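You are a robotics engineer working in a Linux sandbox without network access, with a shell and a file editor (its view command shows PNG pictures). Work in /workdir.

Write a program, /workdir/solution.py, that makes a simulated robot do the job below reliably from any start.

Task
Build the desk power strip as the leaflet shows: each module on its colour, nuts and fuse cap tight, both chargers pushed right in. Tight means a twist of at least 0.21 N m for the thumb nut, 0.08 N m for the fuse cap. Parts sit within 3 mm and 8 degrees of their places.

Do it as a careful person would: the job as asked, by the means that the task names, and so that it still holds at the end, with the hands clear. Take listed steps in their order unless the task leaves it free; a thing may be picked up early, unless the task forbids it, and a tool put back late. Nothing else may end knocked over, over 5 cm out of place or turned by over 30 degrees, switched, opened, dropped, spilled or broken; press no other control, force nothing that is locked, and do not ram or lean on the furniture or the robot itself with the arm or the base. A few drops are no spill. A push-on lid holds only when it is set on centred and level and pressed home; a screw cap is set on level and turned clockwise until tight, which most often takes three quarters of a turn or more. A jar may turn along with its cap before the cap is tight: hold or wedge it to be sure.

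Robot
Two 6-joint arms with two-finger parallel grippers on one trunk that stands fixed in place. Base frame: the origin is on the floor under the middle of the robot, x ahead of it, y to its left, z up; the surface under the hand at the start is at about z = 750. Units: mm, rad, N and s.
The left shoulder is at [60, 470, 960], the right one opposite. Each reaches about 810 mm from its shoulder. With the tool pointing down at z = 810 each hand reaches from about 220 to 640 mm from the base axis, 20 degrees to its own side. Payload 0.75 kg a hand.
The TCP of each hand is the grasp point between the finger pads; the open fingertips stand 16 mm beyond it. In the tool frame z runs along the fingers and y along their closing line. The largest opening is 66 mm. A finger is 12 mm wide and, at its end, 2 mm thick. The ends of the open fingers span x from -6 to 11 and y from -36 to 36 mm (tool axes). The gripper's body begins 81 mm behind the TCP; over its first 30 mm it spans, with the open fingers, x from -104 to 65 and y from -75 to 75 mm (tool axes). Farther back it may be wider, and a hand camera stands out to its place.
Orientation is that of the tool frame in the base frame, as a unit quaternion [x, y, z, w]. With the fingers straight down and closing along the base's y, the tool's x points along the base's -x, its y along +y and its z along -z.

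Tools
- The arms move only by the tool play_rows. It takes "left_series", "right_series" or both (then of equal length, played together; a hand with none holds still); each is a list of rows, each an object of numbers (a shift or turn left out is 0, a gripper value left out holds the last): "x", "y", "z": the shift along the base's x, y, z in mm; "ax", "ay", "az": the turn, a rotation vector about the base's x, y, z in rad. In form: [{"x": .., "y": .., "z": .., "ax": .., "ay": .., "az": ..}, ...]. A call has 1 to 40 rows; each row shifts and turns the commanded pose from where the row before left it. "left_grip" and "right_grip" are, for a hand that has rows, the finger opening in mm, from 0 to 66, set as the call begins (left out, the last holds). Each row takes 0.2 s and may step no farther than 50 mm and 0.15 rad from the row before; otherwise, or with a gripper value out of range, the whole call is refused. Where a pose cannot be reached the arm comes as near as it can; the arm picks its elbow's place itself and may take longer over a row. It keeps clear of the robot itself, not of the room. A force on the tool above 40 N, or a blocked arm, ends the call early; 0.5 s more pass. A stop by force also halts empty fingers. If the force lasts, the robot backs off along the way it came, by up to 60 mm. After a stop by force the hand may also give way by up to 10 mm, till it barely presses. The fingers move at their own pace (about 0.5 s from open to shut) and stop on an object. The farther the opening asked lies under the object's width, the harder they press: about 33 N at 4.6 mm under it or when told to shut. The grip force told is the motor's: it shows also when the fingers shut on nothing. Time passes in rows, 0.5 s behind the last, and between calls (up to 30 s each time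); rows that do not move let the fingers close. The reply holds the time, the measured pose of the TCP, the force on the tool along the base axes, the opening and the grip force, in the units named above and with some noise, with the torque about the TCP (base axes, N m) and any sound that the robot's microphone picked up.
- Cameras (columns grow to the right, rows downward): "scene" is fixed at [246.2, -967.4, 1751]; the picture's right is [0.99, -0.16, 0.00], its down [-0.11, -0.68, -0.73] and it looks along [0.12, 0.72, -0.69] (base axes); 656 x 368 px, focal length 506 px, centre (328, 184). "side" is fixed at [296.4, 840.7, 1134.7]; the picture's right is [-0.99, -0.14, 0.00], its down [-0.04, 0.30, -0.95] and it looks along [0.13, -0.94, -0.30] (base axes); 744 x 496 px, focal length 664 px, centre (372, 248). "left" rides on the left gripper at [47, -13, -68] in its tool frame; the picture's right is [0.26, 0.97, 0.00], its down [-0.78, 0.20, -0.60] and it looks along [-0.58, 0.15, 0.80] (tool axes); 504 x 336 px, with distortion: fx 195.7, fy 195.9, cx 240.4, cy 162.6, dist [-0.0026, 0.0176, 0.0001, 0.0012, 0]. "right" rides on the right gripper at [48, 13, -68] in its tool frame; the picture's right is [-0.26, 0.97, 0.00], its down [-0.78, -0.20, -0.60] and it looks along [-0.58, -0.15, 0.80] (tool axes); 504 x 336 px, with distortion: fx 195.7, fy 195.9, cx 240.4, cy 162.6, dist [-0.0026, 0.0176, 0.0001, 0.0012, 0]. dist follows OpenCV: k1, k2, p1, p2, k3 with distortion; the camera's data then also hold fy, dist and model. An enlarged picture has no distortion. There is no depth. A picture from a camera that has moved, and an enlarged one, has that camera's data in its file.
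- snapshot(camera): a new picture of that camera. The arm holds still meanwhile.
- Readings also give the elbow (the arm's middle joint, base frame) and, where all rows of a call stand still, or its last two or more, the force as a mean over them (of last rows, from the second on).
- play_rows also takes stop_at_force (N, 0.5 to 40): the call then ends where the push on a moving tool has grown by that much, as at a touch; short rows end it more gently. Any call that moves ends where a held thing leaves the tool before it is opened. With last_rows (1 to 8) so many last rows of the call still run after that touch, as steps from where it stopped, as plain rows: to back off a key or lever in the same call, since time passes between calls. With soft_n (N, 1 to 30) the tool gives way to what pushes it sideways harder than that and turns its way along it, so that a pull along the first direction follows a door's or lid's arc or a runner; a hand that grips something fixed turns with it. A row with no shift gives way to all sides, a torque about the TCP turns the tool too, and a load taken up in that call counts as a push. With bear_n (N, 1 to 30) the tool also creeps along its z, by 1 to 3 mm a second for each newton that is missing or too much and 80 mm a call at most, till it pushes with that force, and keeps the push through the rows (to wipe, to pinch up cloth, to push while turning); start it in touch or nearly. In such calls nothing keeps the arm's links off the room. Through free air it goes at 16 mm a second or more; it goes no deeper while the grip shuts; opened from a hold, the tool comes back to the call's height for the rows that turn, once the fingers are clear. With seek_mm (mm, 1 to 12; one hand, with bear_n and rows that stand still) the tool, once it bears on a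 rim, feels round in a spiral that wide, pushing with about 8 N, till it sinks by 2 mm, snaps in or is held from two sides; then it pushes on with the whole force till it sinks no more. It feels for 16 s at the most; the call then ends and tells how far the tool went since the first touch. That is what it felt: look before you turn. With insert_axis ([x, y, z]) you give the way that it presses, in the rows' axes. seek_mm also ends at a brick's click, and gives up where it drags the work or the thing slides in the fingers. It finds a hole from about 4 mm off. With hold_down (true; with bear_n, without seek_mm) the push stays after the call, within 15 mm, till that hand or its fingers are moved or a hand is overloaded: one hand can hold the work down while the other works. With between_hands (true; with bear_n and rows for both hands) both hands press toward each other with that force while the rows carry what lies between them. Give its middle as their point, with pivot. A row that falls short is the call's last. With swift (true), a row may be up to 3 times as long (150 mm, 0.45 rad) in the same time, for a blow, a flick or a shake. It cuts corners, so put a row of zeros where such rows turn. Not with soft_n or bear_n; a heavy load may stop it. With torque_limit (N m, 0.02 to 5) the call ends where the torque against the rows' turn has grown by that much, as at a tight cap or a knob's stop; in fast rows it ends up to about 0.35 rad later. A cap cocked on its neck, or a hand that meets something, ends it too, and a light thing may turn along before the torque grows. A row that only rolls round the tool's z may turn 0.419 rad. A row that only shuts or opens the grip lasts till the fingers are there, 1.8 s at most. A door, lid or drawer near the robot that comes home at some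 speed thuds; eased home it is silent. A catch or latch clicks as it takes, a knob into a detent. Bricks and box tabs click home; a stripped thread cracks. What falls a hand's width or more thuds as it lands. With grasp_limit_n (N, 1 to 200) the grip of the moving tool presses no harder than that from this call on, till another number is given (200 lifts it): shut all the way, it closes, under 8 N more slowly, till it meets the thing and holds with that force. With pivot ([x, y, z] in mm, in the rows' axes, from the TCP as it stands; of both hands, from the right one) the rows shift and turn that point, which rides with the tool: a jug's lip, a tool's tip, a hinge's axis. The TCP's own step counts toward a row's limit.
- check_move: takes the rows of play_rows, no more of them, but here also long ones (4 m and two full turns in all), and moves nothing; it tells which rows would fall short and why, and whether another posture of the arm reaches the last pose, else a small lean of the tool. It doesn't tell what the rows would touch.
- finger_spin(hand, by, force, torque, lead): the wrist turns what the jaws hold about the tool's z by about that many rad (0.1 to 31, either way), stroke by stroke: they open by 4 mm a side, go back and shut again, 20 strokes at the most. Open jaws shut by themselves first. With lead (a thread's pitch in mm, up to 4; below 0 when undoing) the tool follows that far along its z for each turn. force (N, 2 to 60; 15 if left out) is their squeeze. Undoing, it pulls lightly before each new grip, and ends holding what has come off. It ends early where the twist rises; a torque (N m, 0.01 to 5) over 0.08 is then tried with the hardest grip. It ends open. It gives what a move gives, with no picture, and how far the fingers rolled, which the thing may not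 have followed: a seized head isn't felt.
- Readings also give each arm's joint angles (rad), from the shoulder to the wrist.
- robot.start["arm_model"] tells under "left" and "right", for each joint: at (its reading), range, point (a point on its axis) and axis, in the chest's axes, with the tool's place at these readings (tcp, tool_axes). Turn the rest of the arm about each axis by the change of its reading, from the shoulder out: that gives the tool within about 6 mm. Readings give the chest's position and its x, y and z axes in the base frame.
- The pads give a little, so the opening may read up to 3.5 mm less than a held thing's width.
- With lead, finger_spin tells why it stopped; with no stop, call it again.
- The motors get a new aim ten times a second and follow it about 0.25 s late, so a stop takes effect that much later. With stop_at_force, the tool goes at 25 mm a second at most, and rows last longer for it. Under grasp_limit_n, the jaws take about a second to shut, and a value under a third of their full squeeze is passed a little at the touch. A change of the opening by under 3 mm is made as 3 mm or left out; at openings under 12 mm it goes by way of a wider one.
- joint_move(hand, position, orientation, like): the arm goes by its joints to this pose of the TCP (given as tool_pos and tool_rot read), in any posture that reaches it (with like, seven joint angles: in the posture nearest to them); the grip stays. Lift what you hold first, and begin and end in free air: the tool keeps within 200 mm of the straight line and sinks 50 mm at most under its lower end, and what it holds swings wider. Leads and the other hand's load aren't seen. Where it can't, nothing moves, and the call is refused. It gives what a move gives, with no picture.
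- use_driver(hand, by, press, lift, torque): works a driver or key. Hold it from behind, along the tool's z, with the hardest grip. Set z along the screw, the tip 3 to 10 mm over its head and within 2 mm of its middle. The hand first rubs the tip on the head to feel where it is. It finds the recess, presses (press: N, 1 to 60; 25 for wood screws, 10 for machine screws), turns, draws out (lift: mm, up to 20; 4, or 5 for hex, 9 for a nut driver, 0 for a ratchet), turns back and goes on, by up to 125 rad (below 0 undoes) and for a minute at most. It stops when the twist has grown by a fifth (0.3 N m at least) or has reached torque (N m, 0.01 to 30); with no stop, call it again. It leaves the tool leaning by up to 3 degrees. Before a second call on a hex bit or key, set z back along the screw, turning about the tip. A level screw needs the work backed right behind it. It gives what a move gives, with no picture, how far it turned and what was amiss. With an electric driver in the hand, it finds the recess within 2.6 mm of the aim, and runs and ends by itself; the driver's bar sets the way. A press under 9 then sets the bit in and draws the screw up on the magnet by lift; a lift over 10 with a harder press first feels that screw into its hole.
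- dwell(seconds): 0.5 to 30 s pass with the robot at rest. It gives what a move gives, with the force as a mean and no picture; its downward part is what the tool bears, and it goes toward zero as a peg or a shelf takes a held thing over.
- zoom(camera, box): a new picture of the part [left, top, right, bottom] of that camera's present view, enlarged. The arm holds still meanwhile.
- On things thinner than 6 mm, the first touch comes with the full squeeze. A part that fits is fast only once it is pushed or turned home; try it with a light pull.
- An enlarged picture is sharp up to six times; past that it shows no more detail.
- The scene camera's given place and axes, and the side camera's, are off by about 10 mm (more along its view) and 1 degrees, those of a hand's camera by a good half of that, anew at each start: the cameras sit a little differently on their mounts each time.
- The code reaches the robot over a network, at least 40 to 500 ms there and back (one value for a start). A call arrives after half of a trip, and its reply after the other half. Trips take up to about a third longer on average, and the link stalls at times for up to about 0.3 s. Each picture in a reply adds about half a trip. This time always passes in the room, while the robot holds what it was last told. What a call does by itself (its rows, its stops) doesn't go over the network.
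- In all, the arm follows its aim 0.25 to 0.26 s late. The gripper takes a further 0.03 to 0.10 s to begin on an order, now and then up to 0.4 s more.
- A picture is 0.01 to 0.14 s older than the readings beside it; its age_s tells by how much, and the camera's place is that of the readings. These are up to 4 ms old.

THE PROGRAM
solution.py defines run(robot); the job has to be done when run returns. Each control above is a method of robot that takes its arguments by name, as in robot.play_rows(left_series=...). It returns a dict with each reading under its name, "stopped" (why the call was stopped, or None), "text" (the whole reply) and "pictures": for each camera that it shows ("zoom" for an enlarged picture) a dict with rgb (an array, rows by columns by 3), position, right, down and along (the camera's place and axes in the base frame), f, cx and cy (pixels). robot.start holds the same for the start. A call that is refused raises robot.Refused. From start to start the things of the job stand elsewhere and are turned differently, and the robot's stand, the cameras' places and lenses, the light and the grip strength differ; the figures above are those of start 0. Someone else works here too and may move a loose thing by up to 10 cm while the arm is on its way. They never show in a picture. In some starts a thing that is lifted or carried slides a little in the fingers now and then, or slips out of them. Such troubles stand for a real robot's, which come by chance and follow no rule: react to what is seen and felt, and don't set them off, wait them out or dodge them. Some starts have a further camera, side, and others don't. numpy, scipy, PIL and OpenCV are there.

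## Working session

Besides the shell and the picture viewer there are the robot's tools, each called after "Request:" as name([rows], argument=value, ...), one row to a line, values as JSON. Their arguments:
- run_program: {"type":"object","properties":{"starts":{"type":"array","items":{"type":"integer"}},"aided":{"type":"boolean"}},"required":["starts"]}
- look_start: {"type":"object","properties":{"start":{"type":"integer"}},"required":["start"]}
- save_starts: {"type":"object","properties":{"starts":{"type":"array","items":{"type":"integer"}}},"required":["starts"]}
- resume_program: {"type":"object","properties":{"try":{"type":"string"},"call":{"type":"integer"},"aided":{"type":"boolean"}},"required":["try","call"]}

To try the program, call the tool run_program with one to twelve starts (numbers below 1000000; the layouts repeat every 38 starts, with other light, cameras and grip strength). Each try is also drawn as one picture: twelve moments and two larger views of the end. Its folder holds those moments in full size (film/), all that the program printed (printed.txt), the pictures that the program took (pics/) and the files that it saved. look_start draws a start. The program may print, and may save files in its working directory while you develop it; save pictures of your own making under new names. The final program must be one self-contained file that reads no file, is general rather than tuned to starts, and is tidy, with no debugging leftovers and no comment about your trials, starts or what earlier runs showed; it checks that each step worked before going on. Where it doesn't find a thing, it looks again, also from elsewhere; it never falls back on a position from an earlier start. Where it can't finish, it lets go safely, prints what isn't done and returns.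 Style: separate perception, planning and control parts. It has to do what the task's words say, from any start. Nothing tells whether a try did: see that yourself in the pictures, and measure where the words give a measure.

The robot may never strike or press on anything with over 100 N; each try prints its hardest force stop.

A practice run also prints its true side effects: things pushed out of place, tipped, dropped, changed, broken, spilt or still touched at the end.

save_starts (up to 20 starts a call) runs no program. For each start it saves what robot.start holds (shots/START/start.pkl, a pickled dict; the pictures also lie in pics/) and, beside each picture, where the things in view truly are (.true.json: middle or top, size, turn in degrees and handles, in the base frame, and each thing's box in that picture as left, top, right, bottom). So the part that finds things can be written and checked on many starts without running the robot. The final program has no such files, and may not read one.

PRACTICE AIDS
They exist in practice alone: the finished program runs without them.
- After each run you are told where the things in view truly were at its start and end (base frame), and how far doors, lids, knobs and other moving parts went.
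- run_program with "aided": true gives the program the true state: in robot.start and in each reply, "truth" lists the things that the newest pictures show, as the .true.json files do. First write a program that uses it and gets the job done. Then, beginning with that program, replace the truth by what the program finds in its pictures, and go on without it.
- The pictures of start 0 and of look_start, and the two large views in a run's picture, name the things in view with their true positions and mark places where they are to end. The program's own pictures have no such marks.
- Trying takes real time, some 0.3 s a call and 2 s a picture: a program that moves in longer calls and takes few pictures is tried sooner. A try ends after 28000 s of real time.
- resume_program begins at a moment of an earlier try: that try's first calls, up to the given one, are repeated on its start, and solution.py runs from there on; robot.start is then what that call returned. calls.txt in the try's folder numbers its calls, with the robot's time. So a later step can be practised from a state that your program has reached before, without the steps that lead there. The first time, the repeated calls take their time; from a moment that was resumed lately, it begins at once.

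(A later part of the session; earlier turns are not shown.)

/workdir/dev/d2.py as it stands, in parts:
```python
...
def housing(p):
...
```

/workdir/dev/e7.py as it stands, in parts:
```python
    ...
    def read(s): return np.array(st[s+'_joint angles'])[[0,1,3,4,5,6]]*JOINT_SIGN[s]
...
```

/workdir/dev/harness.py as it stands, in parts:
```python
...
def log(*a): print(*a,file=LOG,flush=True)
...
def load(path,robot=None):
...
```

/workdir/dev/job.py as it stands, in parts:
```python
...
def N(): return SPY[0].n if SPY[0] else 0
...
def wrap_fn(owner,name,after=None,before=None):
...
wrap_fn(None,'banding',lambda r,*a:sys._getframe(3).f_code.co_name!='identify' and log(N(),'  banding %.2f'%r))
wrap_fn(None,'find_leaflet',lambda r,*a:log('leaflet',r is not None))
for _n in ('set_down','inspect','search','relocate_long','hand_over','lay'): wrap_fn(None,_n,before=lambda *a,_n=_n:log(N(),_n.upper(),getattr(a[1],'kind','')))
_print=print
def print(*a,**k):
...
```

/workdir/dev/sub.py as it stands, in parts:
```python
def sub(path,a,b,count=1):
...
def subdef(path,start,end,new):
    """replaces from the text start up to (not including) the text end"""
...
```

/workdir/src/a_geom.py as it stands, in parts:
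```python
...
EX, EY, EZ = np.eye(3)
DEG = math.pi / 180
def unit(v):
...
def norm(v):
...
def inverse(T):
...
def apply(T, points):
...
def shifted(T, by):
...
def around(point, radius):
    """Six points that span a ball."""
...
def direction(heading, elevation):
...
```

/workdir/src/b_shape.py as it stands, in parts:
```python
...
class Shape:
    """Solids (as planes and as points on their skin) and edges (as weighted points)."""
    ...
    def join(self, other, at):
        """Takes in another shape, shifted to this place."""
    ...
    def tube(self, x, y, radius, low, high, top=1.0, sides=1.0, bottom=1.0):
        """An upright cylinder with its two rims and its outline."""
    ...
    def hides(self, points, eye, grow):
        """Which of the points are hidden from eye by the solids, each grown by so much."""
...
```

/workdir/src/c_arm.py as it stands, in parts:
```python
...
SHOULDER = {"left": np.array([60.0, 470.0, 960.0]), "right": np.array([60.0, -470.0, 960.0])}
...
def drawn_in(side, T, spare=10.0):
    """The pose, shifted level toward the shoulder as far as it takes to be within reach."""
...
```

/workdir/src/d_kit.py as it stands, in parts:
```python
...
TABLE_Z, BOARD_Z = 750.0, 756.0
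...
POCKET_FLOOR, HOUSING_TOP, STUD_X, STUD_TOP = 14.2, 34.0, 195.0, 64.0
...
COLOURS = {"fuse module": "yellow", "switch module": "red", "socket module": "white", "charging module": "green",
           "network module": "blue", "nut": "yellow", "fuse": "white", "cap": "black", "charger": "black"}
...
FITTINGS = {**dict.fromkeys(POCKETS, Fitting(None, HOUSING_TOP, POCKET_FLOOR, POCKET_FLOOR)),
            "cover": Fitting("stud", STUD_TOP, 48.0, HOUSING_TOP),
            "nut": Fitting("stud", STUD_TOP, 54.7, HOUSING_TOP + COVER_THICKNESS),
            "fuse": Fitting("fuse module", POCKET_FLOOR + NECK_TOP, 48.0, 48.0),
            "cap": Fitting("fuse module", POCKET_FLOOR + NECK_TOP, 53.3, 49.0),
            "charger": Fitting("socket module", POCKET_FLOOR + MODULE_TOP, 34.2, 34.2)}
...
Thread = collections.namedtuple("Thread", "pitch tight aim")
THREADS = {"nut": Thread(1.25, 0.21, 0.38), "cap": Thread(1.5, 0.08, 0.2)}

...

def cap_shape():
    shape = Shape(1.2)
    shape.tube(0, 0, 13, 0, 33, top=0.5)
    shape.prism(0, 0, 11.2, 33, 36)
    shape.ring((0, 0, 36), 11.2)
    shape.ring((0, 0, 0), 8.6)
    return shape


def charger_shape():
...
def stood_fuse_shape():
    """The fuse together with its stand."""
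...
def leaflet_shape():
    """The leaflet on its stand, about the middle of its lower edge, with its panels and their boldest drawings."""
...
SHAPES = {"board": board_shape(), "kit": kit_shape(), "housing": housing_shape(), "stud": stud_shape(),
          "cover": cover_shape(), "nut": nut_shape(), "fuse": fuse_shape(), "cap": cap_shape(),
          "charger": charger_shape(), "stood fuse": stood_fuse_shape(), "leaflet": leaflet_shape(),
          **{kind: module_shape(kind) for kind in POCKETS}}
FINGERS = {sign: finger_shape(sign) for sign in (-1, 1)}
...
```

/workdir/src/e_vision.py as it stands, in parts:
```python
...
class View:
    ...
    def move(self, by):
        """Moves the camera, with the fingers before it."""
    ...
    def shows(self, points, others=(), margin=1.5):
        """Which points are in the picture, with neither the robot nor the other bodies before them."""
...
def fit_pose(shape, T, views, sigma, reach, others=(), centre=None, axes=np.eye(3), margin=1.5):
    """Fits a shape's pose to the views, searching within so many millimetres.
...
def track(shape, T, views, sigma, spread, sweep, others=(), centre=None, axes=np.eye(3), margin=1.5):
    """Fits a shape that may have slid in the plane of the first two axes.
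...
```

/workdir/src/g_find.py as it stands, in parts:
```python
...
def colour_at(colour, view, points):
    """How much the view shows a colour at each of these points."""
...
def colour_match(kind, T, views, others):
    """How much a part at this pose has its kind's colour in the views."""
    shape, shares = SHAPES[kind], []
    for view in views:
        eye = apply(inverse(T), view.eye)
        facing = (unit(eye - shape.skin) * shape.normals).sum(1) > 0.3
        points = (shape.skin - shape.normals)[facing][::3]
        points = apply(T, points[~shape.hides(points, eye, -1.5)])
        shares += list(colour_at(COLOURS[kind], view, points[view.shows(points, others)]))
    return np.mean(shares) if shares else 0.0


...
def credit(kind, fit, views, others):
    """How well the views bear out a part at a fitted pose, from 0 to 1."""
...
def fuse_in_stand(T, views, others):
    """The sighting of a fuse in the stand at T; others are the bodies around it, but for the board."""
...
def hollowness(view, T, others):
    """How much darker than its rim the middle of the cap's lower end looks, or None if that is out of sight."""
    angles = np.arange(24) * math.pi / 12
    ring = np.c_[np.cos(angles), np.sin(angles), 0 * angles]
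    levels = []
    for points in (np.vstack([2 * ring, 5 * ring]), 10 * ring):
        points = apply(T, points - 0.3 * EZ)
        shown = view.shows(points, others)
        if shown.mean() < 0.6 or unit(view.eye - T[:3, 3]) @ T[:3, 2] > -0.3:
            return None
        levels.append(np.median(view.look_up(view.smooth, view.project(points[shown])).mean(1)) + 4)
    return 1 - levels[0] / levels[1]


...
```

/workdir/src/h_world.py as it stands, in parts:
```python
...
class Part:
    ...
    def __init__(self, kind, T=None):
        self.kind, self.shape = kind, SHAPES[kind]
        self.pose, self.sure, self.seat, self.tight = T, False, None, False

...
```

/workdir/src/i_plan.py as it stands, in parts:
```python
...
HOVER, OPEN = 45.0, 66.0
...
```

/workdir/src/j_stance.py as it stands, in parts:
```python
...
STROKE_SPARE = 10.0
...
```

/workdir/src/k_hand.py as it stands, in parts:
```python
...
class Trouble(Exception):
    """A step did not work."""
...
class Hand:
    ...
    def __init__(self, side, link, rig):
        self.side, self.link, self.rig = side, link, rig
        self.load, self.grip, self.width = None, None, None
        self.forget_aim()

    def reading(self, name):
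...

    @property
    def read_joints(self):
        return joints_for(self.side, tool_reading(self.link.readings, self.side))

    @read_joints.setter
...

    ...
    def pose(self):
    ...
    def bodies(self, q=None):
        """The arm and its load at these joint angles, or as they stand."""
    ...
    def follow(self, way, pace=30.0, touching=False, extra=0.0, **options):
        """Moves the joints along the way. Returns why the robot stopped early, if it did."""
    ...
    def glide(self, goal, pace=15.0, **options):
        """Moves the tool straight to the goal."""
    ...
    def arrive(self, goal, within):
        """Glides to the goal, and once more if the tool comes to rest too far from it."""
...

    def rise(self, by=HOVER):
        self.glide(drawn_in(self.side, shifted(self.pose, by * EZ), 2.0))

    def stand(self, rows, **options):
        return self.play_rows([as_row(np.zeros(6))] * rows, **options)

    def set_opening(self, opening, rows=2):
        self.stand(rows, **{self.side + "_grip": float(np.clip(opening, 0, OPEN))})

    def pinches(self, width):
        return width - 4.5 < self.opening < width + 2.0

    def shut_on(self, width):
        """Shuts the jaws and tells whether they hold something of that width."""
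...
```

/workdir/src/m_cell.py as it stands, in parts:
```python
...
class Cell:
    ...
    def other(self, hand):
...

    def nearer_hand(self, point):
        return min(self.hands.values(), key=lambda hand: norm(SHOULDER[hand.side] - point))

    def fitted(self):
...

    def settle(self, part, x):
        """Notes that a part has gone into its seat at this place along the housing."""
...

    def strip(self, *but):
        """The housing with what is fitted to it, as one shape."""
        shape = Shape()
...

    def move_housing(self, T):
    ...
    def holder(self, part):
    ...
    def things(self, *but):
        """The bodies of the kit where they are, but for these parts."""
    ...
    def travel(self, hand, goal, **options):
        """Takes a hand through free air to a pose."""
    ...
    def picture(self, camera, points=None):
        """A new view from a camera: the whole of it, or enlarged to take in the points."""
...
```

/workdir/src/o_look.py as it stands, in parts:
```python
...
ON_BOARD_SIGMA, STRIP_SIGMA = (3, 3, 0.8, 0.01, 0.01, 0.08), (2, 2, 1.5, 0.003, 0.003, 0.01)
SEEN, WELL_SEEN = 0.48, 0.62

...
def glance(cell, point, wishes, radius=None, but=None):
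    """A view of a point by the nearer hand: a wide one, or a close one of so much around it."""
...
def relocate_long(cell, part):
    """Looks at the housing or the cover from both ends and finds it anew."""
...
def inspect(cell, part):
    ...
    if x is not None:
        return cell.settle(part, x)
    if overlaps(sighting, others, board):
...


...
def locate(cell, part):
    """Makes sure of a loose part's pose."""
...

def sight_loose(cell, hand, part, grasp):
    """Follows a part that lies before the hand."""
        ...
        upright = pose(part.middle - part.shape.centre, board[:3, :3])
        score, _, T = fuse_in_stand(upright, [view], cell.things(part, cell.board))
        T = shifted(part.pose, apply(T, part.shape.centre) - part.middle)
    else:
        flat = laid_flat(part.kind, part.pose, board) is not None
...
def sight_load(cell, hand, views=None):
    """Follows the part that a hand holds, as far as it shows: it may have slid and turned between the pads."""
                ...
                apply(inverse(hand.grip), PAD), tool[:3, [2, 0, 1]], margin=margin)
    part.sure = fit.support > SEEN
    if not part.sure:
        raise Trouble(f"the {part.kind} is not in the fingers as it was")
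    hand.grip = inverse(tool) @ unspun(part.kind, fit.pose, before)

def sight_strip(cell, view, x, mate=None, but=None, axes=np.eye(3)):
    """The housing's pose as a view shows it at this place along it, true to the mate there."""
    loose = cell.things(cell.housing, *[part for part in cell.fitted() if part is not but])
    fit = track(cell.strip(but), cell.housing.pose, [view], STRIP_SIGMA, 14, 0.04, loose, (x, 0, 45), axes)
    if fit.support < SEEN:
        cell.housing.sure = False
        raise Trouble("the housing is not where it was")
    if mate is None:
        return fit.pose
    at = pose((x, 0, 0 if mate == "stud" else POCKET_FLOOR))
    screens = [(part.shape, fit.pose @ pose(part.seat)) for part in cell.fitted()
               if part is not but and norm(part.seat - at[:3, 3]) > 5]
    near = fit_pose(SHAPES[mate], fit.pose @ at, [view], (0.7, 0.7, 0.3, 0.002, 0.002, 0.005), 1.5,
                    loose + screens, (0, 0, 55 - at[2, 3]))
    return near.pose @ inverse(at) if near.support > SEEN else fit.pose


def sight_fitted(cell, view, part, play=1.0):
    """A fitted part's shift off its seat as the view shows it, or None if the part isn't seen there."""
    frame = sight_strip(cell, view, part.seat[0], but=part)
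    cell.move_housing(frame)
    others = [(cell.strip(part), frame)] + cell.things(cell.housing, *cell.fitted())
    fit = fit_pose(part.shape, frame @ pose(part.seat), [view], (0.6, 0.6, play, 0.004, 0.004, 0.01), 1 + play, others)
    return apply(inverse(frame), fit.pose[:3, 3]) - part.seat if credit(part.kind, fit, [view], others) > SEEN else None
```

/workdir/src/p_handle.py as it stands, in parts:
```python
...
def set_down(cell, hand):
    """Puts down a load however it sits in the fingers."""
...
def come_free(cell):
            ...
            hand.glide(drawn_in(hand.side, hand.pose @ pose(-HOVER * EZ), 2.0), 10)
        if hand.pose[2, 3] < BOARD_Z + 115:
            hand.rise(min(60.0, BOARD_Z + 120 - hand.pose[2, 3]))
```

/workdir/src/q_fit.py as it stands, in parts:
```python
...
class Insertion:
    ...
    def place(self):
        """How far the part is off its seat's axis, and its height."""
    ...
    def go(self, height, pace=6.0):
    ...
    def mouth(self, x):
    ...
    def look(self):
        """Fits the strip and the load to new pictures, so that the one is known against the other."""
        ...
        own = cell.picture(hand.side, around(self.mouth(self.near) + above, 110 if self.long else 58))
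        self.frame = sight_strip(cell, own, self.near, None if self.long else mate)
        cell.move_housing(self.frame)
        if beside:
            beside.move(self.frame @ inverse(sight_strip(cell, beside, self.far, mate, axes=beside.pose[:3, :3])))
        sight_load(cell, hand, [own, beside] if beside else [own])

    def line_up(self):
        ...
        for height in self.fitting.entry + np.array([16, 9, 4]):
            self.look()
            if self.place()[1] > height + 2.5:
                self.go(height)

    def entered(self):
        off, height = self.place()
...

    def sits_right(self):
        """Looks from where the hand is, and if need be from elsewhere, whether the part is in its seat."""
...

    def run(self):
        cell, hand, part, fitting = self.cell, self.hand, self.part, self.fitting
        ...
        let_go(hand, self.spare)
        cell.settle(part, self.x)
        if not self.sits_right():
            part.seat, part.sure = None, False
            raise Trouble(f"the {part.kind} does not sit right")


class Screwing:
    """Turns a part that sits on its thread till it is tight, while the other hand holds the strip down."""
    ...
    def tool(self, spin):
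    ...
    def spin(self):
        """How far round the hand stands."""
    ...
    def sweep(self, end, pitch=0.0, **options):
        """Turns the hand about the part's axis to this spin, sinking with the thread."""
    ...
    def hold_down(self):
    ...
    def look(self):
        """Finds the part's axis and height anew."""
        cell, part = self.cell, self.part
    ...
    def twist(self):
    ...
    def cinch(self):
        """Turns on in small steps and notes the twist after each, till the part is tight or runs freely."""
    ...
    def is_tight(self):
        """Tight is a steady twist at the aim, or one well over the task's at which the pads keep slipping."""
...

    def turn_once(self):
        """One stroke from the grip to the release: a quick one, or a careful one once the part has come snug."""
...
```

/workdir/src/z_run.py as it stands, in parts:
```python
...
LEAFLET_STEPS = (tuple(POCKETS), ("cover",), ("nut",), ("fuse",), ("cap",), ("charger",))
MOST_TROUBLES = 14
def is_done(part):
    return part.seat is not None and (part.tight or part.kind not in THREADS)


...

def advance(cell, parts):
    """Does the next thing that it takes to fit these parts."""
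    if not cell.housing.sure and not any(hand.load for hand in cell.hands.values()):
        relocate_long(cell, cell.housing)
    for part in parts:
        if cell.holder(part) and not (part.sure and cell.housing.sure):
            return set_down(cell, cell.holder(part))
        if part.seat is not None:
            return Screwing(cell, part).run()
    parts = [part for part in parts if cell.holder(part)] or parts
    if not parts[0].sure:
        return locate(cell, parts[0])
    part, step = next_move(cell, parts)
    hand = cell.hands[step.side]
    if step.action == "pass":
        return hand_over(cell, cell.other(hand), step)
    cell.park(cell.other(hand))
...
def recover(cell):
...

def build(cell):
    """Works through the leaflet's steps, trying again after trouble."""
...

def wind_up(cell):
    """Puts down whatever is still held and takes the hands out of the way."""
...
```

View /tmp/m.png

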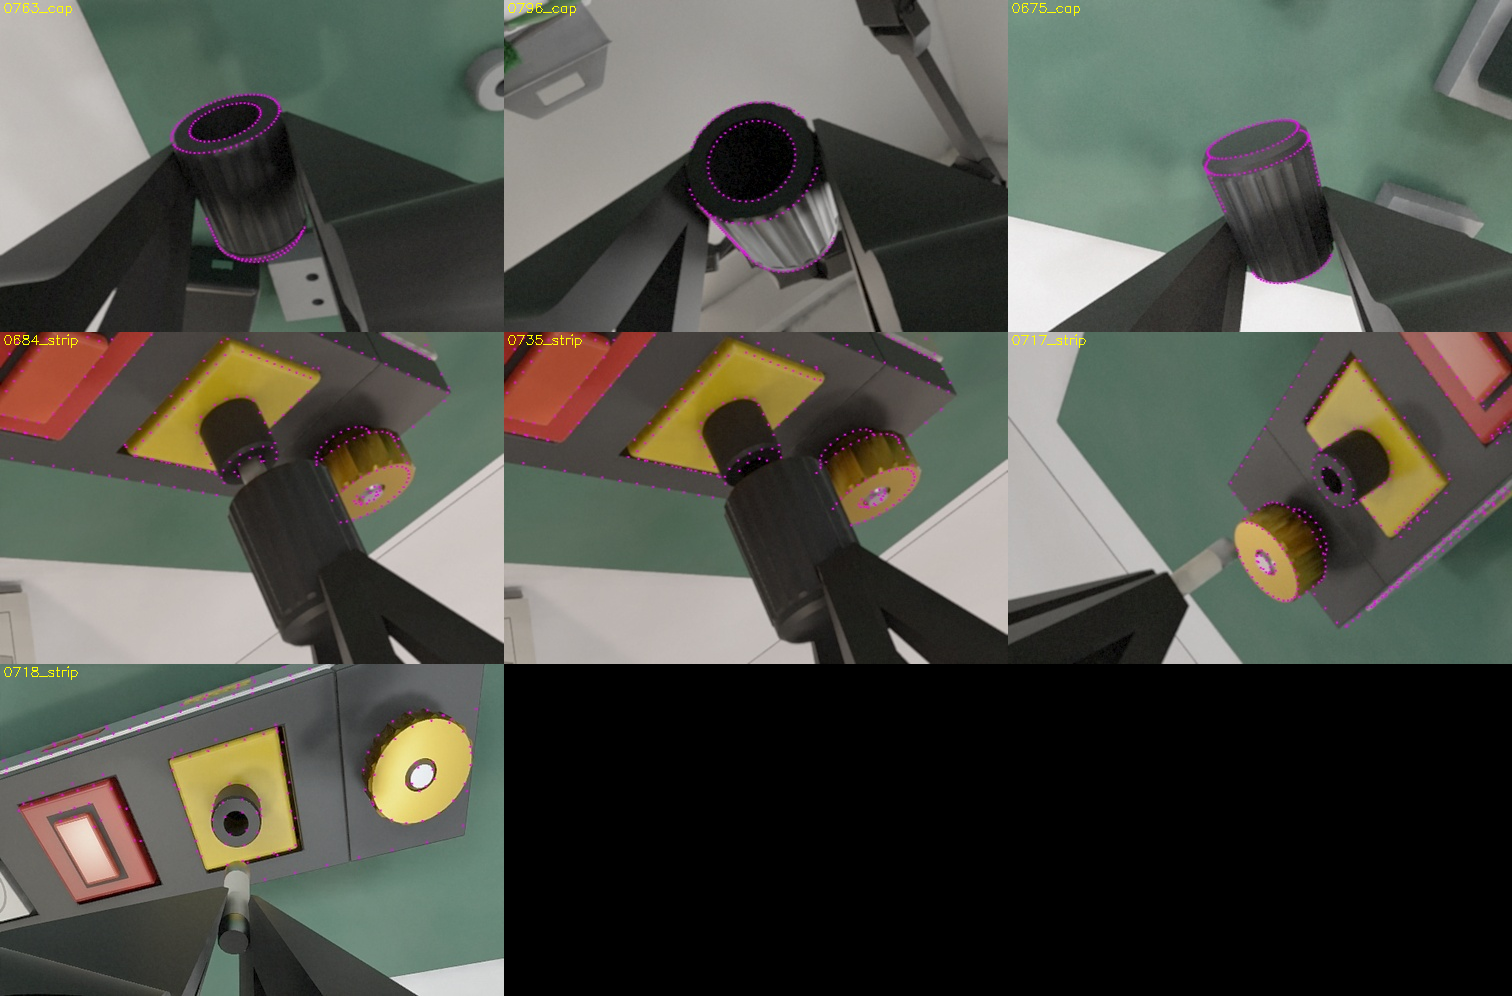

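View /tmp/m2.png

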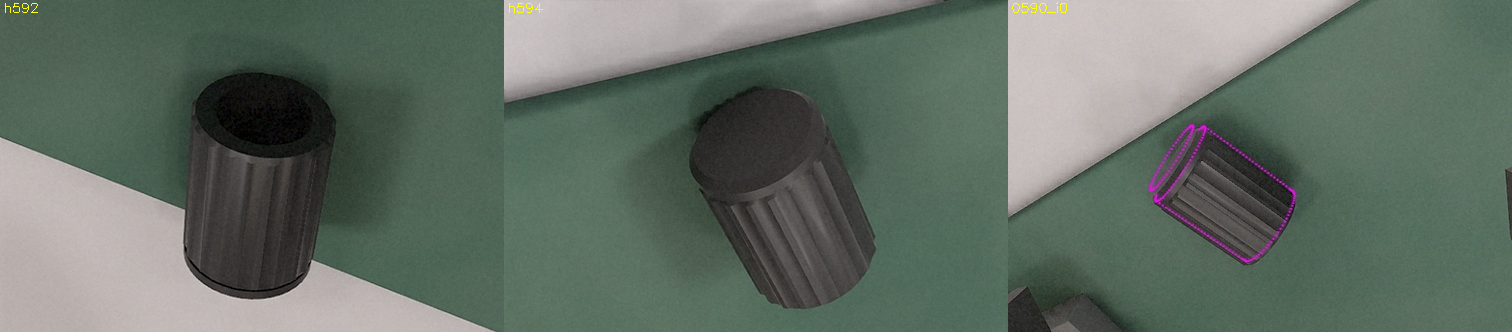

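```bash
cd /workdir; cat > /tmp/e.py <<'E'
exec(open('/workdir/dev/sub.py').read())
# --- kit
sub('src/d_kit.py','"cap": Thread(1.5, 0.08, 0.2)','"cap": Thread(3.0, 0.08, 0.2)')
sub('src/d_kit.py','''def cap_shape():''','''def fuse_body_shape():
    """The white part of the fuse, between its metal ends."""
    shape = Shape(0.8, 2.0)
    shape.tube(0, 0, 3.15, 8, 24)
    return shape


def cap_shape():''')
sub('src/d_kit.py','''"charger": charger_shape(), "stood fuse": stood_fuse_shape(), "leaflet": leaflet_shape(),
          **{kind''','''"charger": charger_shape(), "stood fuse": stood_fuse_shape(), "fuse body": fuse_body_shape(),
          "leaflet": leaflet_shape(), **{kind''')
# --- find
sub('src/g_find.py','''    shape, shares = SHAPES[kind], []
    for view in views:
        eye = apply(inverse(T), view.eye)
        facing = (unit(eye - shape.skin) * shape.normals).sum(1) > 0.3
        points = (shape.skin - shape.normals)[facing][::3]
        points = apply(T, points[~shape.hides(points, eye, -1.5)])
        shares += list(colour_at(COLOURS[kind], view, points[view.shows(points, others)]))
    return np.mean(shares) if shares else 0.0''','''    tinted, shares = SHAPES["fuse body" if kind == "fuse" else kind], []
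    for view in views:
        eye = apply(inverse(T), view.eye)
        facing = (unit(eye - tinted.skin) * tinted.normals).sum(1) > 0.3
        points = (tinted.skin - tinted.normals)[facing][::3]
        points = apply(T, points[~SHAPES[kind].hides(points, eye, -1.5)])
        shares += list(colour_at(COLOURS[kind], view, points[view.shows(points, others)]))
    return np.mean(shares) if shares else 0.3''')
sub('src/g_find.py','''        if shown.mean() < 0.6 or unit(view.eye - T[:3, 3]) @ T[:3, 2] > -0.3:
            return None
''','''        if shown.mean() < 0.6:
            return None
''')
sub('src/g_find.py','''    angles = np.arange(24) * math.pi / 12
    ring =''','''    if unit(view.eye - T[:3, 3]) @ T[:3, 2] > -0.3:
        return None
    T = track(SHAPES["cap"], T, [view], (2, 2, 1, 0.03, 0.03, 0.03), 6, 0.0, others, axes=view.pose[:3, :3]).pose
    angles = np.arange(24) * math.pi / 12
    ring =''')
sub('src/g_find.py','np.vstack([2 * ring, 5 * ring]), 10 * ring)','np.vstack([2 * ring, 5 * ring]), 10.5 * ring)')
# --- hand
subdef('src/k_hand.py','    def rise(self','    def stand(self','''    def rise(self, by=HOVER):
        """Lifts the tool by so much, with a second go if it sticks."""
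        goal = drawn_in(self.side, shifted(self.pose, by * EZ), 2.0)
        self.glide(goal)
        if goal[2, 3] - self.pose[2, 3] > 8:
            self.glide(goal)

    def lowest(self):
        """The height of the lowest point of the hand and its load."""
        return min(apply(T, shape.skin)[:, 2].min() for shape, T in self.bodies())

''')
# --- cell
sub('src/m_cell.py','''    def nearer_hand(self, point):
        return min(self.hands.values(), key=lambda hand: norm(SHOULDER[hand.side] - point))''','''    def nearer_hand(self, point):
        """The hand that is nearer to a point, unless only the other is empty."""
        return min(self.hands.values(), key=lambda hand: (hand.load is not None, norm(SHOULDER[hand.side] - point)))''')
subdef('src/m_cell.py','    def settle(self','    def strip(self','''    def settle(self, part, x, height):
        """Notes that a part has gone into its seat at this place along the housing, and a screw part how far."""
        fitting = FITTINGS[part.kind]
        height = np.clip(height, fitting.rest, fitting.left) if part.kind in THREADS else fitting.rest
        part.seat, part.sure = np.array([x, 0, height]), True
        self.move_housing(self.housing.pose)

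''')
sub('src/h_world.py','''    @property
    def body(self):''','''    def lose(self):
        """Notes that the part is not where it was thought to be."""
        self.sure, self.seat, self.tight = False, None, False

    @property
    def body(self):''')
sub('src/h_world.py','''self.tight = T, False, None, False''','''self.tight, self.jammed = T, False, None, False, False''')
# --- look
sub('src/o_look.py','SEEN, WELL_SEEN = 0.48, 0.62','FAINTLY_SEEN, SEEN, WELL_SEEN = 0.37, 0.48, 0.62')
sub('src/o_look.py','return cell.settle(part, x)','return cell.settle(part, x, sighting.pose[2, 3] - BOARD_Z)')
sub('src/o_look.py','''        score, _, T = fuse_in_stand(upright, [view], cell.things(part, cell.board))
        T = shifted(part.pose, apply(T, part.shape.centre) - part.middle)
''','''        fit = track(SHAPES["stood fuse"], upright, [view], (3, 3, 1, 0.01, 0.01, 0.01), 10, 0.0,
                    cell.things(part, cell.board))
        score, T = fit.support, shifted(part.pose, apply(fit.pose, part.shape.centre) - part.middle)
''')
sub('src/o_look.py','''def sight_loose(''','''def borne_out(fit, expected, point, near):
    """Whether a fit is to be believed. It needs less support if it leaves a point near its expected place."""
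    return fit.support > (FAINTLY_SEEN if norm(apply(fit.pose, point) - apply(expected, point)) < near else SEEN)


def sight_loose(''')
sub('src/o_look.py','''    part.sure = fit.support > SEEN
    if not part.sure:
        raise Trouble(f"the {part.kind} is not in the fingers''','''    part.sure = borne_out(fit, before, part.shape.centre, 3.0)
    if not part.sure:
        raise Trouble(f"the {part.kind} is not in the fingers''')
subdef('src/o_look.py','def sight_strip(',None,'''def sight_strip(cell, view, x, mate=None, but=None, axes=np.eye(3)):
    """The housing's pose as a view shows it at this place along it, true to the mate there; or None."""
    loose = cell.things(cell.housing, *[part for part in cell.fitted() if part is not but])
    fit = track(cell.strip(but), cell.housing.pose, [view], STRIP_SIGMA, 14, 0.04, loose, (x, 0, 45), axes)
    if not borne_out(fit, cell.housing.pose, np.array((x, 0, 45)), 6.0):
        return None
    if mate is None:
        return fit.pose
    at = pose((x, 0, 0 if mate == "stud" else POCKET_FLOOR))
    screens = [(part.shape, fit.pose @ pose(part.seat)) for part in cell.fitted()
               if part is not but and norm(part.seat - at[:3, 3]) > 5]
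    near = fit_pose(SHAPES[mate], fit.pose @ at, [view], (0.7, 0.7, 0.3, 0.002, 0.002, 0.005), 1.5,
                    loose + screens, (0, 0, 55 - at[2, 3]))
    return near.pose @ inverse(at) if near.support > SEEN else fit.pose


def follow_strip(cell, view, x, mate=None, but=None):
    """Takes the housing's pose from a view, and returns it as that view has it."""
    frame = sight_strip(cell, view, x, mate, but)
    if frame is None:
        cell.housing.sure = False
        raise Trouble("the housing is not where it was")
    cell.move_housing(frame)
    return frame


def sight_fitted(cell, view, part, play=1.0):
    """A fitted part's shift off its seat as the view shows it, or None if the part isn't seen there."""
    frame = follow_strip(cell, view, part.seat[0], but=part)
    others = [(cell.strip(part), frame)] + cell.things(cell.housing, *cell.fitted())
    fit = fit_pose(part.shape, frame @ pose(part.seat), [view], (0.6, 0.6, play, 0.004, 0.004, 0.01), 1 + play, others)
    seen = credit(part.kind, fit, [view], others) > SEEN
    return apply(inverse(frame), fit.pose[:3, 3]) - part.seat if seen else None


def sight_from_side(cell, part, elevation, play=1.0):
    """A fitted part's shift off its seat, seen from the first of three sides that shows it; or None."""
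    point = apply(part.pose, part.shape.centre * (1, 1, 1.4))
    for heading in (180, 90, 270):
        wishes = [direction((heading + turned) * DEG, elevation * DEG) for turned in (-30, 0, 30)]
        off = sight_fitted(cell, glance(cell, point, wishes, 110 if part.kind == "cover" else 55, part), part, play)
        if off is not None:
            return off
    return None


def confirm(cell, part):
    """Makes sure that a fitted part is in its seat. If it isn't, it counts as lost."""
    off = sight_from_side(cell, part, 50)
    if off is None or abs(off[2]) > 3:
        part.lose()
        raise Trouble(f"the {part.kind} does not sit right")
    part.sure = True
''')
# --- handle
sub('src/p_handle.py','''        if hand.pose[2, 3] < BOARD_Z + 115:
            hand.rise(min(60.0, BOARD_Z + 120 - hand.pose[2, 3]))''','''        if hand.lowest() < BOARD_Z + 98:
            hand.rise(BOARD_Z + 105 - hand.lowest())''')
# --- fit
sub('src/q_fit.py','''        self.frame = sight_strip(cell, own, self.near, None if self.long else mate)
        cell.move_housing(self.frame)
        if beside:
            beside.move(self.frame @ inverse(sight_strip(cell, beside, self.far, mate, axes=beside.pose[:3, :3])))
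        sight_load(cell, hand, [own, beside] if beside else [own])
''','''        self.frame, views = follow_strip(cell, own, self.near, None if self.long else mate), [own]
        frame = sight_strip(cell, beside, self.far, mate, axes=beside.pose[:3, :3]) if beside else None
        if frame is not None:
            beside.move(self.frame @ inverse(frame))
            views.append(beside)
        sight_load(cell, hand, views)
''')
sub('src/q_fit.py','''            self.look()
            if self.place()[1] > height + 2.5:
''','''            self.look()
            if self.place()[0] > 5:
                self.go(max(self.place()[1], height))
            if self.place()[1] > height + 2.5:
''')
subdef('src/q_fit.py','    def sits_right(self','    def run(self','')
sub('src/q_fit.py','''        cell.settle(part, self.x)
        if not self.sits_right():
            part.seat, part.sure = None, False
            raise Trouble(f"the {part.kind} does not sit right")
''','''        cell.settle(part, self.x, fitting.left)
        part.sure = False
        off = sight_fitted(cell, cell.picture(hand.side, around(self.mouth(self.near), 110 if self.long else 55)), part)
        part.sure = off is not None and abs(off[2]) < 3
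''')
sub('src/q_fit.py','''        """Finds the part's axis and height anew."""''','''        """Finds the part's axis anew."""''')
sub('src/q_fit.py','''            part.seat, part.sure = None, False
            raise Trouble(f"the {part.kind} is not on its thread")
        self.axis = cell.housing.pose @ pose(part.seat + off)
        part.seat = part.seat + off[2] * EZ
''','''            part.lose()
            raise Trouble(f"the {part.kind} is not on its thread")
        self.axis = cell.housing.pose @ pose(part.seat + off * (1, 1, 0.4))
''')
subdef('src/q_fit.py','    def turn_once(self',None,'''    def grip(self, spin):
        self.hand.arrive(self.tool(spin), 2.5)
        if not self.hand.shut_on(self.grasp.width):
            raise Trouble(f"the fingers missed the {self.part.kind}")

    def release(self):
        self.hand.follow([self.hand.joints], touching=True)
        self.hand.set_opening(self.grasp.width + STROKE_SPARE)

    def turn_once(self):
        """One stroke from the grip to the release: a quick one, or a careful one once the part has come snug."""
        self.grip(self.stroke.first)
        if self.twists is not None:
            self.cinch()
        elif self.sweep(self.stroke.last, self.thread.pitch, torque_limit=0.1) or self.twist() > 0.75 * self.thread.aim:
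            self.twists = []
        turned = self.stroke.first - self.spin()
        self.release()
        return max(turned, 1.0)

    def back_off(self):
        """One stroke the other way, so that a jammed part can find its thread again."""
        self.sweep(self.stroke.last)
        self.grip(self.stroke.last)
        self.sweep(self.stroke.first, self.thread.pitch)
        self.release()

    def check(self):
        """Looks from the side whether the tight part has come right down."""
        part, rest = self.part, FITTINGS[self.part.kind].rest
        off = sight_from_side(self.cell, part, 22, 3.0)
        if off is None:
            part.lose()
            raise Trouble(f"the {part.kind} is not on its thread")
        part.jammed = part.seat[2] + off[2] > rest + 2.2
        part.tight = not part.jammed
        self.cell.settle(part, part.seat[0], rest if part.tight else part.seat[2] + off[2])
        if part.jammed:
            raise Trouble(f"the {part.kind} is stuck short of its seat")

    def run(self):
        cell, hand, part, stroke = self.cell, self.hand, self.part, self.stroke
        self.hold_down()
        hand.set_opening(self.grasp.width + STROKE_SPARE)
        cell.travel(hand, drawn_in(hand.side, shifted(self.tool(stroke.first), HOVER * EZ), 2.0))
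        self.look()
        hand.glide(shifted(self.tool(stroke.first), 12 * EZ), 10)
        if part.jammed:
            self.back_off()
        turned = looked = self.turn_once()
        while not self.is_tight():
            if turned > 14 * math.tau:
                raise Trouble(f"the {part.kind} does not come tight")
            self.sweep(stroke.first)
            if turned > looked + 14:
                self.look()
                looked = turned
            turned += self.turn_once()
        hand.rise()
        cell.other(hand).rise()
        self.check()
''')
# --- run
sub('src/z_run.py','''    return part.seat is not None and (part.tight or part.kind not in THREADS)
''','''    return part.seat is not None and part.sure and (part.tight or part.kind not in THREADS)


def due(cell):
    """The first of the leaflet's steps that isn't done and the parts that it lacks, or None."""
    for kinds in LEAFLET_STEPS:
        parts = [part for part in cell.parts if part.kind in kinds and not is_done(part)]
        if parts:
            return kinds, parts
    return None
''')
subdef('src/z_run.py','def advance(','    part, step = next_move','''def advance(cell, parts):
    """Does the next thing that it takes to fit these parts."""
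    carrier = next((hand for hand in cell.hands.values() if hand.load), None)
    if carrier and not carrier.load.sure:
        return set_down(cell, carrier)
    if not cell.housing.sure:
        return relocate_long(cell, cell.housing)
    for part in parts:
        if part.seat is not None:
            return Screwing(cell, part).run() if part.sure else confirm(cell, part)
    if carrier and carrier.load not in parts:
        return set_down(cell, carrier)
    parts = [carrier.load] if carrier else parts
    if not parts[0].sure:
        return locate(cell, parts[0])
''')
subdef('src/z_run.py','def build(','def wind_up(','''def take_heed(cell, parts, again):
    """After trouble: another part goes first, a load is taken anew if it goes on, and a bare fuse is checked."""
    cell.parts.remove(parts[0])
    cell.parts.append(parts[0])
    for part in cell.parts:
        bare = part.kind == "fuse" and parts[0].kind == "cap" and parts[0].seat is None
        if bare or again and cell.holder(part):
            part.sure = False


def build(cell):
    """Works through the leaflet's steps, trying again after trouble."""
    troubles, moves, troubled = collections.Counter(), collections.Counter(), False
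    while step := due(cell):
        kinds, parts = step
        moves[kinds] += 1
        if troubles[kinds] > MOST_TROUBLES or moves[kinds] > 50 + 12 * len(kinds):
            raise Trouble(f"the {parts[0].kind} could not be fitted")
        try:
            advance(cell, parts)
            troubled = False
        except Trouble as trouble:
            print(f"Trying again: {trouble}.")
            troubles[kinds] += 1
            take_heed(cell, parts, troubled)
            troubled = True
            recover(cell)


''')
sub('dev/job.py',"wrap_fn(None,'find_leaflet'","wrap_fn(None,'sight_from_side',lambda r,c,p,e,*a:log(N(),'  side',p.kind,e,r is not None and (p.seat+r).round(1)))\nwrap_fn(None,'find_leaflet'")
sub('dev/job.py',"'relocate_long',","'relocate_long','confirm',")
E
python3 /tmp/e.py && python3 dev/build.py job troubles=5 && grep -n "sight_strip\|sits_right" src/*.py; cat dev/build.py; sed -n 1,200p src/b_shape.py | grep -n "def "
```

```text
# build.py                -> the real solution
# build.py job [resume=runs/x/c12.pkl] [upto=n] [troubles=n]  -> with logging and checkpoints
import glob,sys
src=''.join(open(f).read() for f in sorted(glob.glob('/workdir/src/[a-z]_*.py')))
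opt=dict(a.split('=') for a in sys.argv[1:] if '=' in a); names=[a for a in sys.argv[1:] if '=' not in a]
if names:
    src+=open('/workdir/dev/harness.py').read()
    src+='\nRESUME=%r; UPTO=%s; TROUBLES=%s\n'%('resume' in opt and '/workdir/'+opt['resume'],opt.get('upto',9),opt.get('troubles','MOST_TROUBLES'))
    src+=''.join(open('/workdir/dev/%s.py'%n).read() for n in names)
open('/workdir/solution.py','w').write(src)
compile(src,'solution.py','exec')
10:    def __init__(self, spacing=1.5, grain=4.0):
18:    def solid(self, corners):
36:    def _bound(self):
41:    def join(self, other, at):
51:    def box(self, centre, size, rounding=0.0):
56:    def prism(self, x, y, radius, low, high):
61:    def _add_edge(self, points, tangents, weight, rounding=0.0, faces=(0, 0, 0, 0, 0, 0)):
68:    def line(self, a, b, weight=1.0, rounding=0.0, faces=(0, 0, 0, 0, 0, 0)):
74:    def rectangle(self, centre, size, weight=1.0):
81:    def ring(self, centre, radius, weight=1.0):
87:    def frame(self, centre, size, rounding=0.0, top=1.0, sides=1.0, bottom=1.0):
97:    def block(self, centre, size, rounding=0.0, **weights):
101:    def tube(self, x, y, radius, low, high, top=1.0, sides=1.0, bottom=1.0):
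108:    def edges(self, eye):
132:    def gap(self, points, enough):
140:    def hides(self, points, eye, grow):Traceback (most recent call last):
  File "/tmp/e.py", line 44, in <module>
    subdef('src/k_hand.py','    def rise(self','    def stand(self','''    def rise(self, by=HOVER):
    ~~~~~~^^^^^^^^^^^^^^^^^^^^^^^^^^^^^^^^^^^^^^^^^^^^^^^^^^^^^^^^^^^^^^^^^^^^^^^^^^^^^^^^^^^^^^^^^^
            """Lifts the tool by so much, with a second go if it sticks."""
            ^^^^^^^^^^^^^^^^^^^^^^^^^^^^^^^^^^^^^^^^^^^^^^^^^^^^^^^^^^^^^^^
    ...<8 lines>...
    
    
    ''')
    ^^^^
  File "<string>", line 7, in subdef
FileNotFoundError: [Errno 2] No such file or directory: '/workdir/src/src/k_hand.py'
```

```bash
cd /workdir; cat dev/sub.py; grep -n "fuse body\|3.0, 0.08" src/*.py | cut -c1-120
```

```text
def sub(path,a,b,count=1):
    path='/workdir/src/'+path if '/' not in path else path
    s=open(path).read(); assert a in s,(path,a); assert count!=1 or s.count(a)==1,('ambiguous',path,a); open(path,'w').write(s.replace(a,b))
def subdef(path,start,end,new):
    """replaces from the text start up to (not including) the text end"""
    path='/workdir/src/'+path
    s=open(path).read(); i=s.index(start); j=s.index(end,i+1) if end else len(s); open(path,'w').write(s[:i]+new+s[j:])
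src/d_kit.py:35:THREADS = {"nut": Thread(1.25, 0.21, 0.38), "cap": Thread(3.0, 0.08, 0.2)}
src/d_kit.py:248:          "charger": charger_shape(), "stood fuse": stood_fuse_shape(), "fuse body": fuse_body_shape(),
src/g_find.py:34:    tinted, shares = SHAPES["fuse body" if kind == "fuse" else kind], []
```

```bash
cd /workdir; sed -i "s|    path='/workdir/src/'+path$|    path='/workdir/src/'+path if '/' not in path else path|" dev/sub.py; python3 - <<'E'
s=open('/tmp/e.py').read()
i=s.index('# --- kit'); j=s.index('# --- hand')
open('/tmp/e2.py','w').write(s[:i]+s[j:])
E
python3 /tmp/e2.py && python3 dev/build.py job troubles=5 && grep -n "sight_strip\|sits_right" src/*.py | cut -c1-150; cat > dev/lint.py <<'E'
# undefined / unused names in the real build
import ast,glob,builtins,re
src=''.join(open(f).read() for f in sorted(glob.glob('/workdir/src/[a-z]_*.py')))
import symtable
top=symtable.symtable(src,'s','exec'); defined={s.get_name() for s in top.get_symbols() if s.is_assigned() or s.is_imported() or s.is_namespace()}
def walk(t):
    for s in t.get_symbols():
        if s.is_global() and s.is_referenced() and s.get_name() not in defined and not hasattr(builtins,s.get_name()): print('undefined',s.get_name(),t.get_name())
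        if t.get_type()=='function' and s.is_local() and not s.is_referenced() and not s.is_parameter() and s.get_name()!='_' and not any(s.get_name() in [x.get_name() for x in c.get_symbols()] for c in t.get_children()): print('unused local',s.get_name(),t.get_name())
    for c in t.get_children(): walk(c)
walk(top)
for n in sorted(defined|{x.name for x in ast.walk(ast.parse(src)) if isinstance(x,ast.FunctionDef)}):
    if len(re.findall(r'\b'+n+r'\b',src))<2 and not n.startswith('__'): print('unused',n)
print('long lines',sum(len(l)>120 for l in src.split('\n')),'of',src.count('\n'))
E
python3 dev/lint.py
```

```text
src/o_look.py:214:def sight_strip(cell, view, x, mate=None, but=None, axes=np.eye(3)):
src/o_look.py:232:    frame = sight_strip(cell, view, x, mate, but)
src/q_fit.py:53:        frame = sight_strip(cell, beside, self.far, mate, axes=beside.pose[:3, :3]) if beside else None
unused local signs box
unused local half box
unused local rim prism
unused local u rectangle
unused local v rectangle
unused local z finger_shape
unused local ys finger_shape
unused local toward banding
unused local ball best_views
unused local tips rough_poses
unused local usual find_parts
unused local colour find_parts
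unused local points pocket_places
unused local kind pocket_places
unused local value cap_right_way
unused local end cap_right_way
unused local raised free_way
unused local here needed
unused local turns symmetries
unused local rotations laying_places
unused local level meeting_place
unused local heading two_glances
unused local heading sight_from_side
unused local things set_down
long lines 7 of 2837
```

```bash
cd /workdir; cat > /tmp/e.py <<'E'
exec(open('/workdir/dev/sub.py').read())
sub('o_look.py','''def follow_strip(cell, view, x, mate=None, but=None):
    """Takes the housing's pose from a view, and returns it as that view has it."""
    frame = sight_strip(cell, view, x, mate, but)
    if frame is None:
        cell.housing.sure = False
        raise Trouble("the housing is not where it was")
    cell.move_housing(frame)
    return frame


''','')
sub('o_look.py','''    frame = follow_strip(cell, view, part.seat[0], but=part)
''','''    frame = sight_strip(cell, view, part.seat[0], but=part)
    if frame is None:
        return None
    cell.move_housing(frame)
''')
sub('o_look.py','''If it isn't, it counts as lost."""''','''If it isn't, it counts as loose again."""''')
sub('o_look.py','part.lose()','cell.unseat(part)')
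sub('q_fit.py','''            part.lose()
            raise Trouble(f"the {part.kind} is not on its thread")
        self.axis''','''            part.sure = False
            raise Trouble(f"the {part.kind} is not to be seen on its thread")
        self.axis''')
sub('q_fit.py','part.lose()','self.cell.unseat(part)')
sub('h_world.py','''    def lose(self):
        """Notes that the part is not where it was thought to be."""
        self.sure, self.seat, self.tight = False, None, False

''','')
sub('m_cell.py','''    def strip(self''','''    def unseat(self, part):
        """Notes that a part is not where its seat was thought to be."""
        part.seat, part.sure, part.tight, self.housing.sure = None, False, False, False

    def strip(self''')
sub('q_fit.py','''        self.frame, views = follow_strip(cell, own, self.near, None if self.long else mate), [own]
''','''        self.frame, views = sight_strip(cell, own, self.near, None if self.long else mate), [own]
        if self.frame is None:
            cell.housing.sure = False
            raise Trouble("the housing is not where it was")
        cell.move_housing(self.frame)
''')
sub('o_look.py','''    off = sight_from_side(cell, part, 50)
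    if off is None or abs(off[2]) > 3:
''','''    off = sight_from_side(cell, part, 45, 3.0 if part.kind in THREADS else 1.0)
    if off is None or abs(off[2]) > 3 and part.kind not in THREADS:
''')
sub('o_look.py','''does not sit right")
    part.sure = True
''','''does not sit right")
    cell.settle(part, part.seat[0], part.seat[2] + off[2])
''')
sub('q_fit.py','''        part.sure = False
        off = sight_fitted''','''        off = sight_fitted''')
E
python3 /tmp/e.py && python3 dev/build.py job troubles=5 && python3 dev/lint.py | grep -v "unused local"
```

```text
long lines 7 of 2833
```

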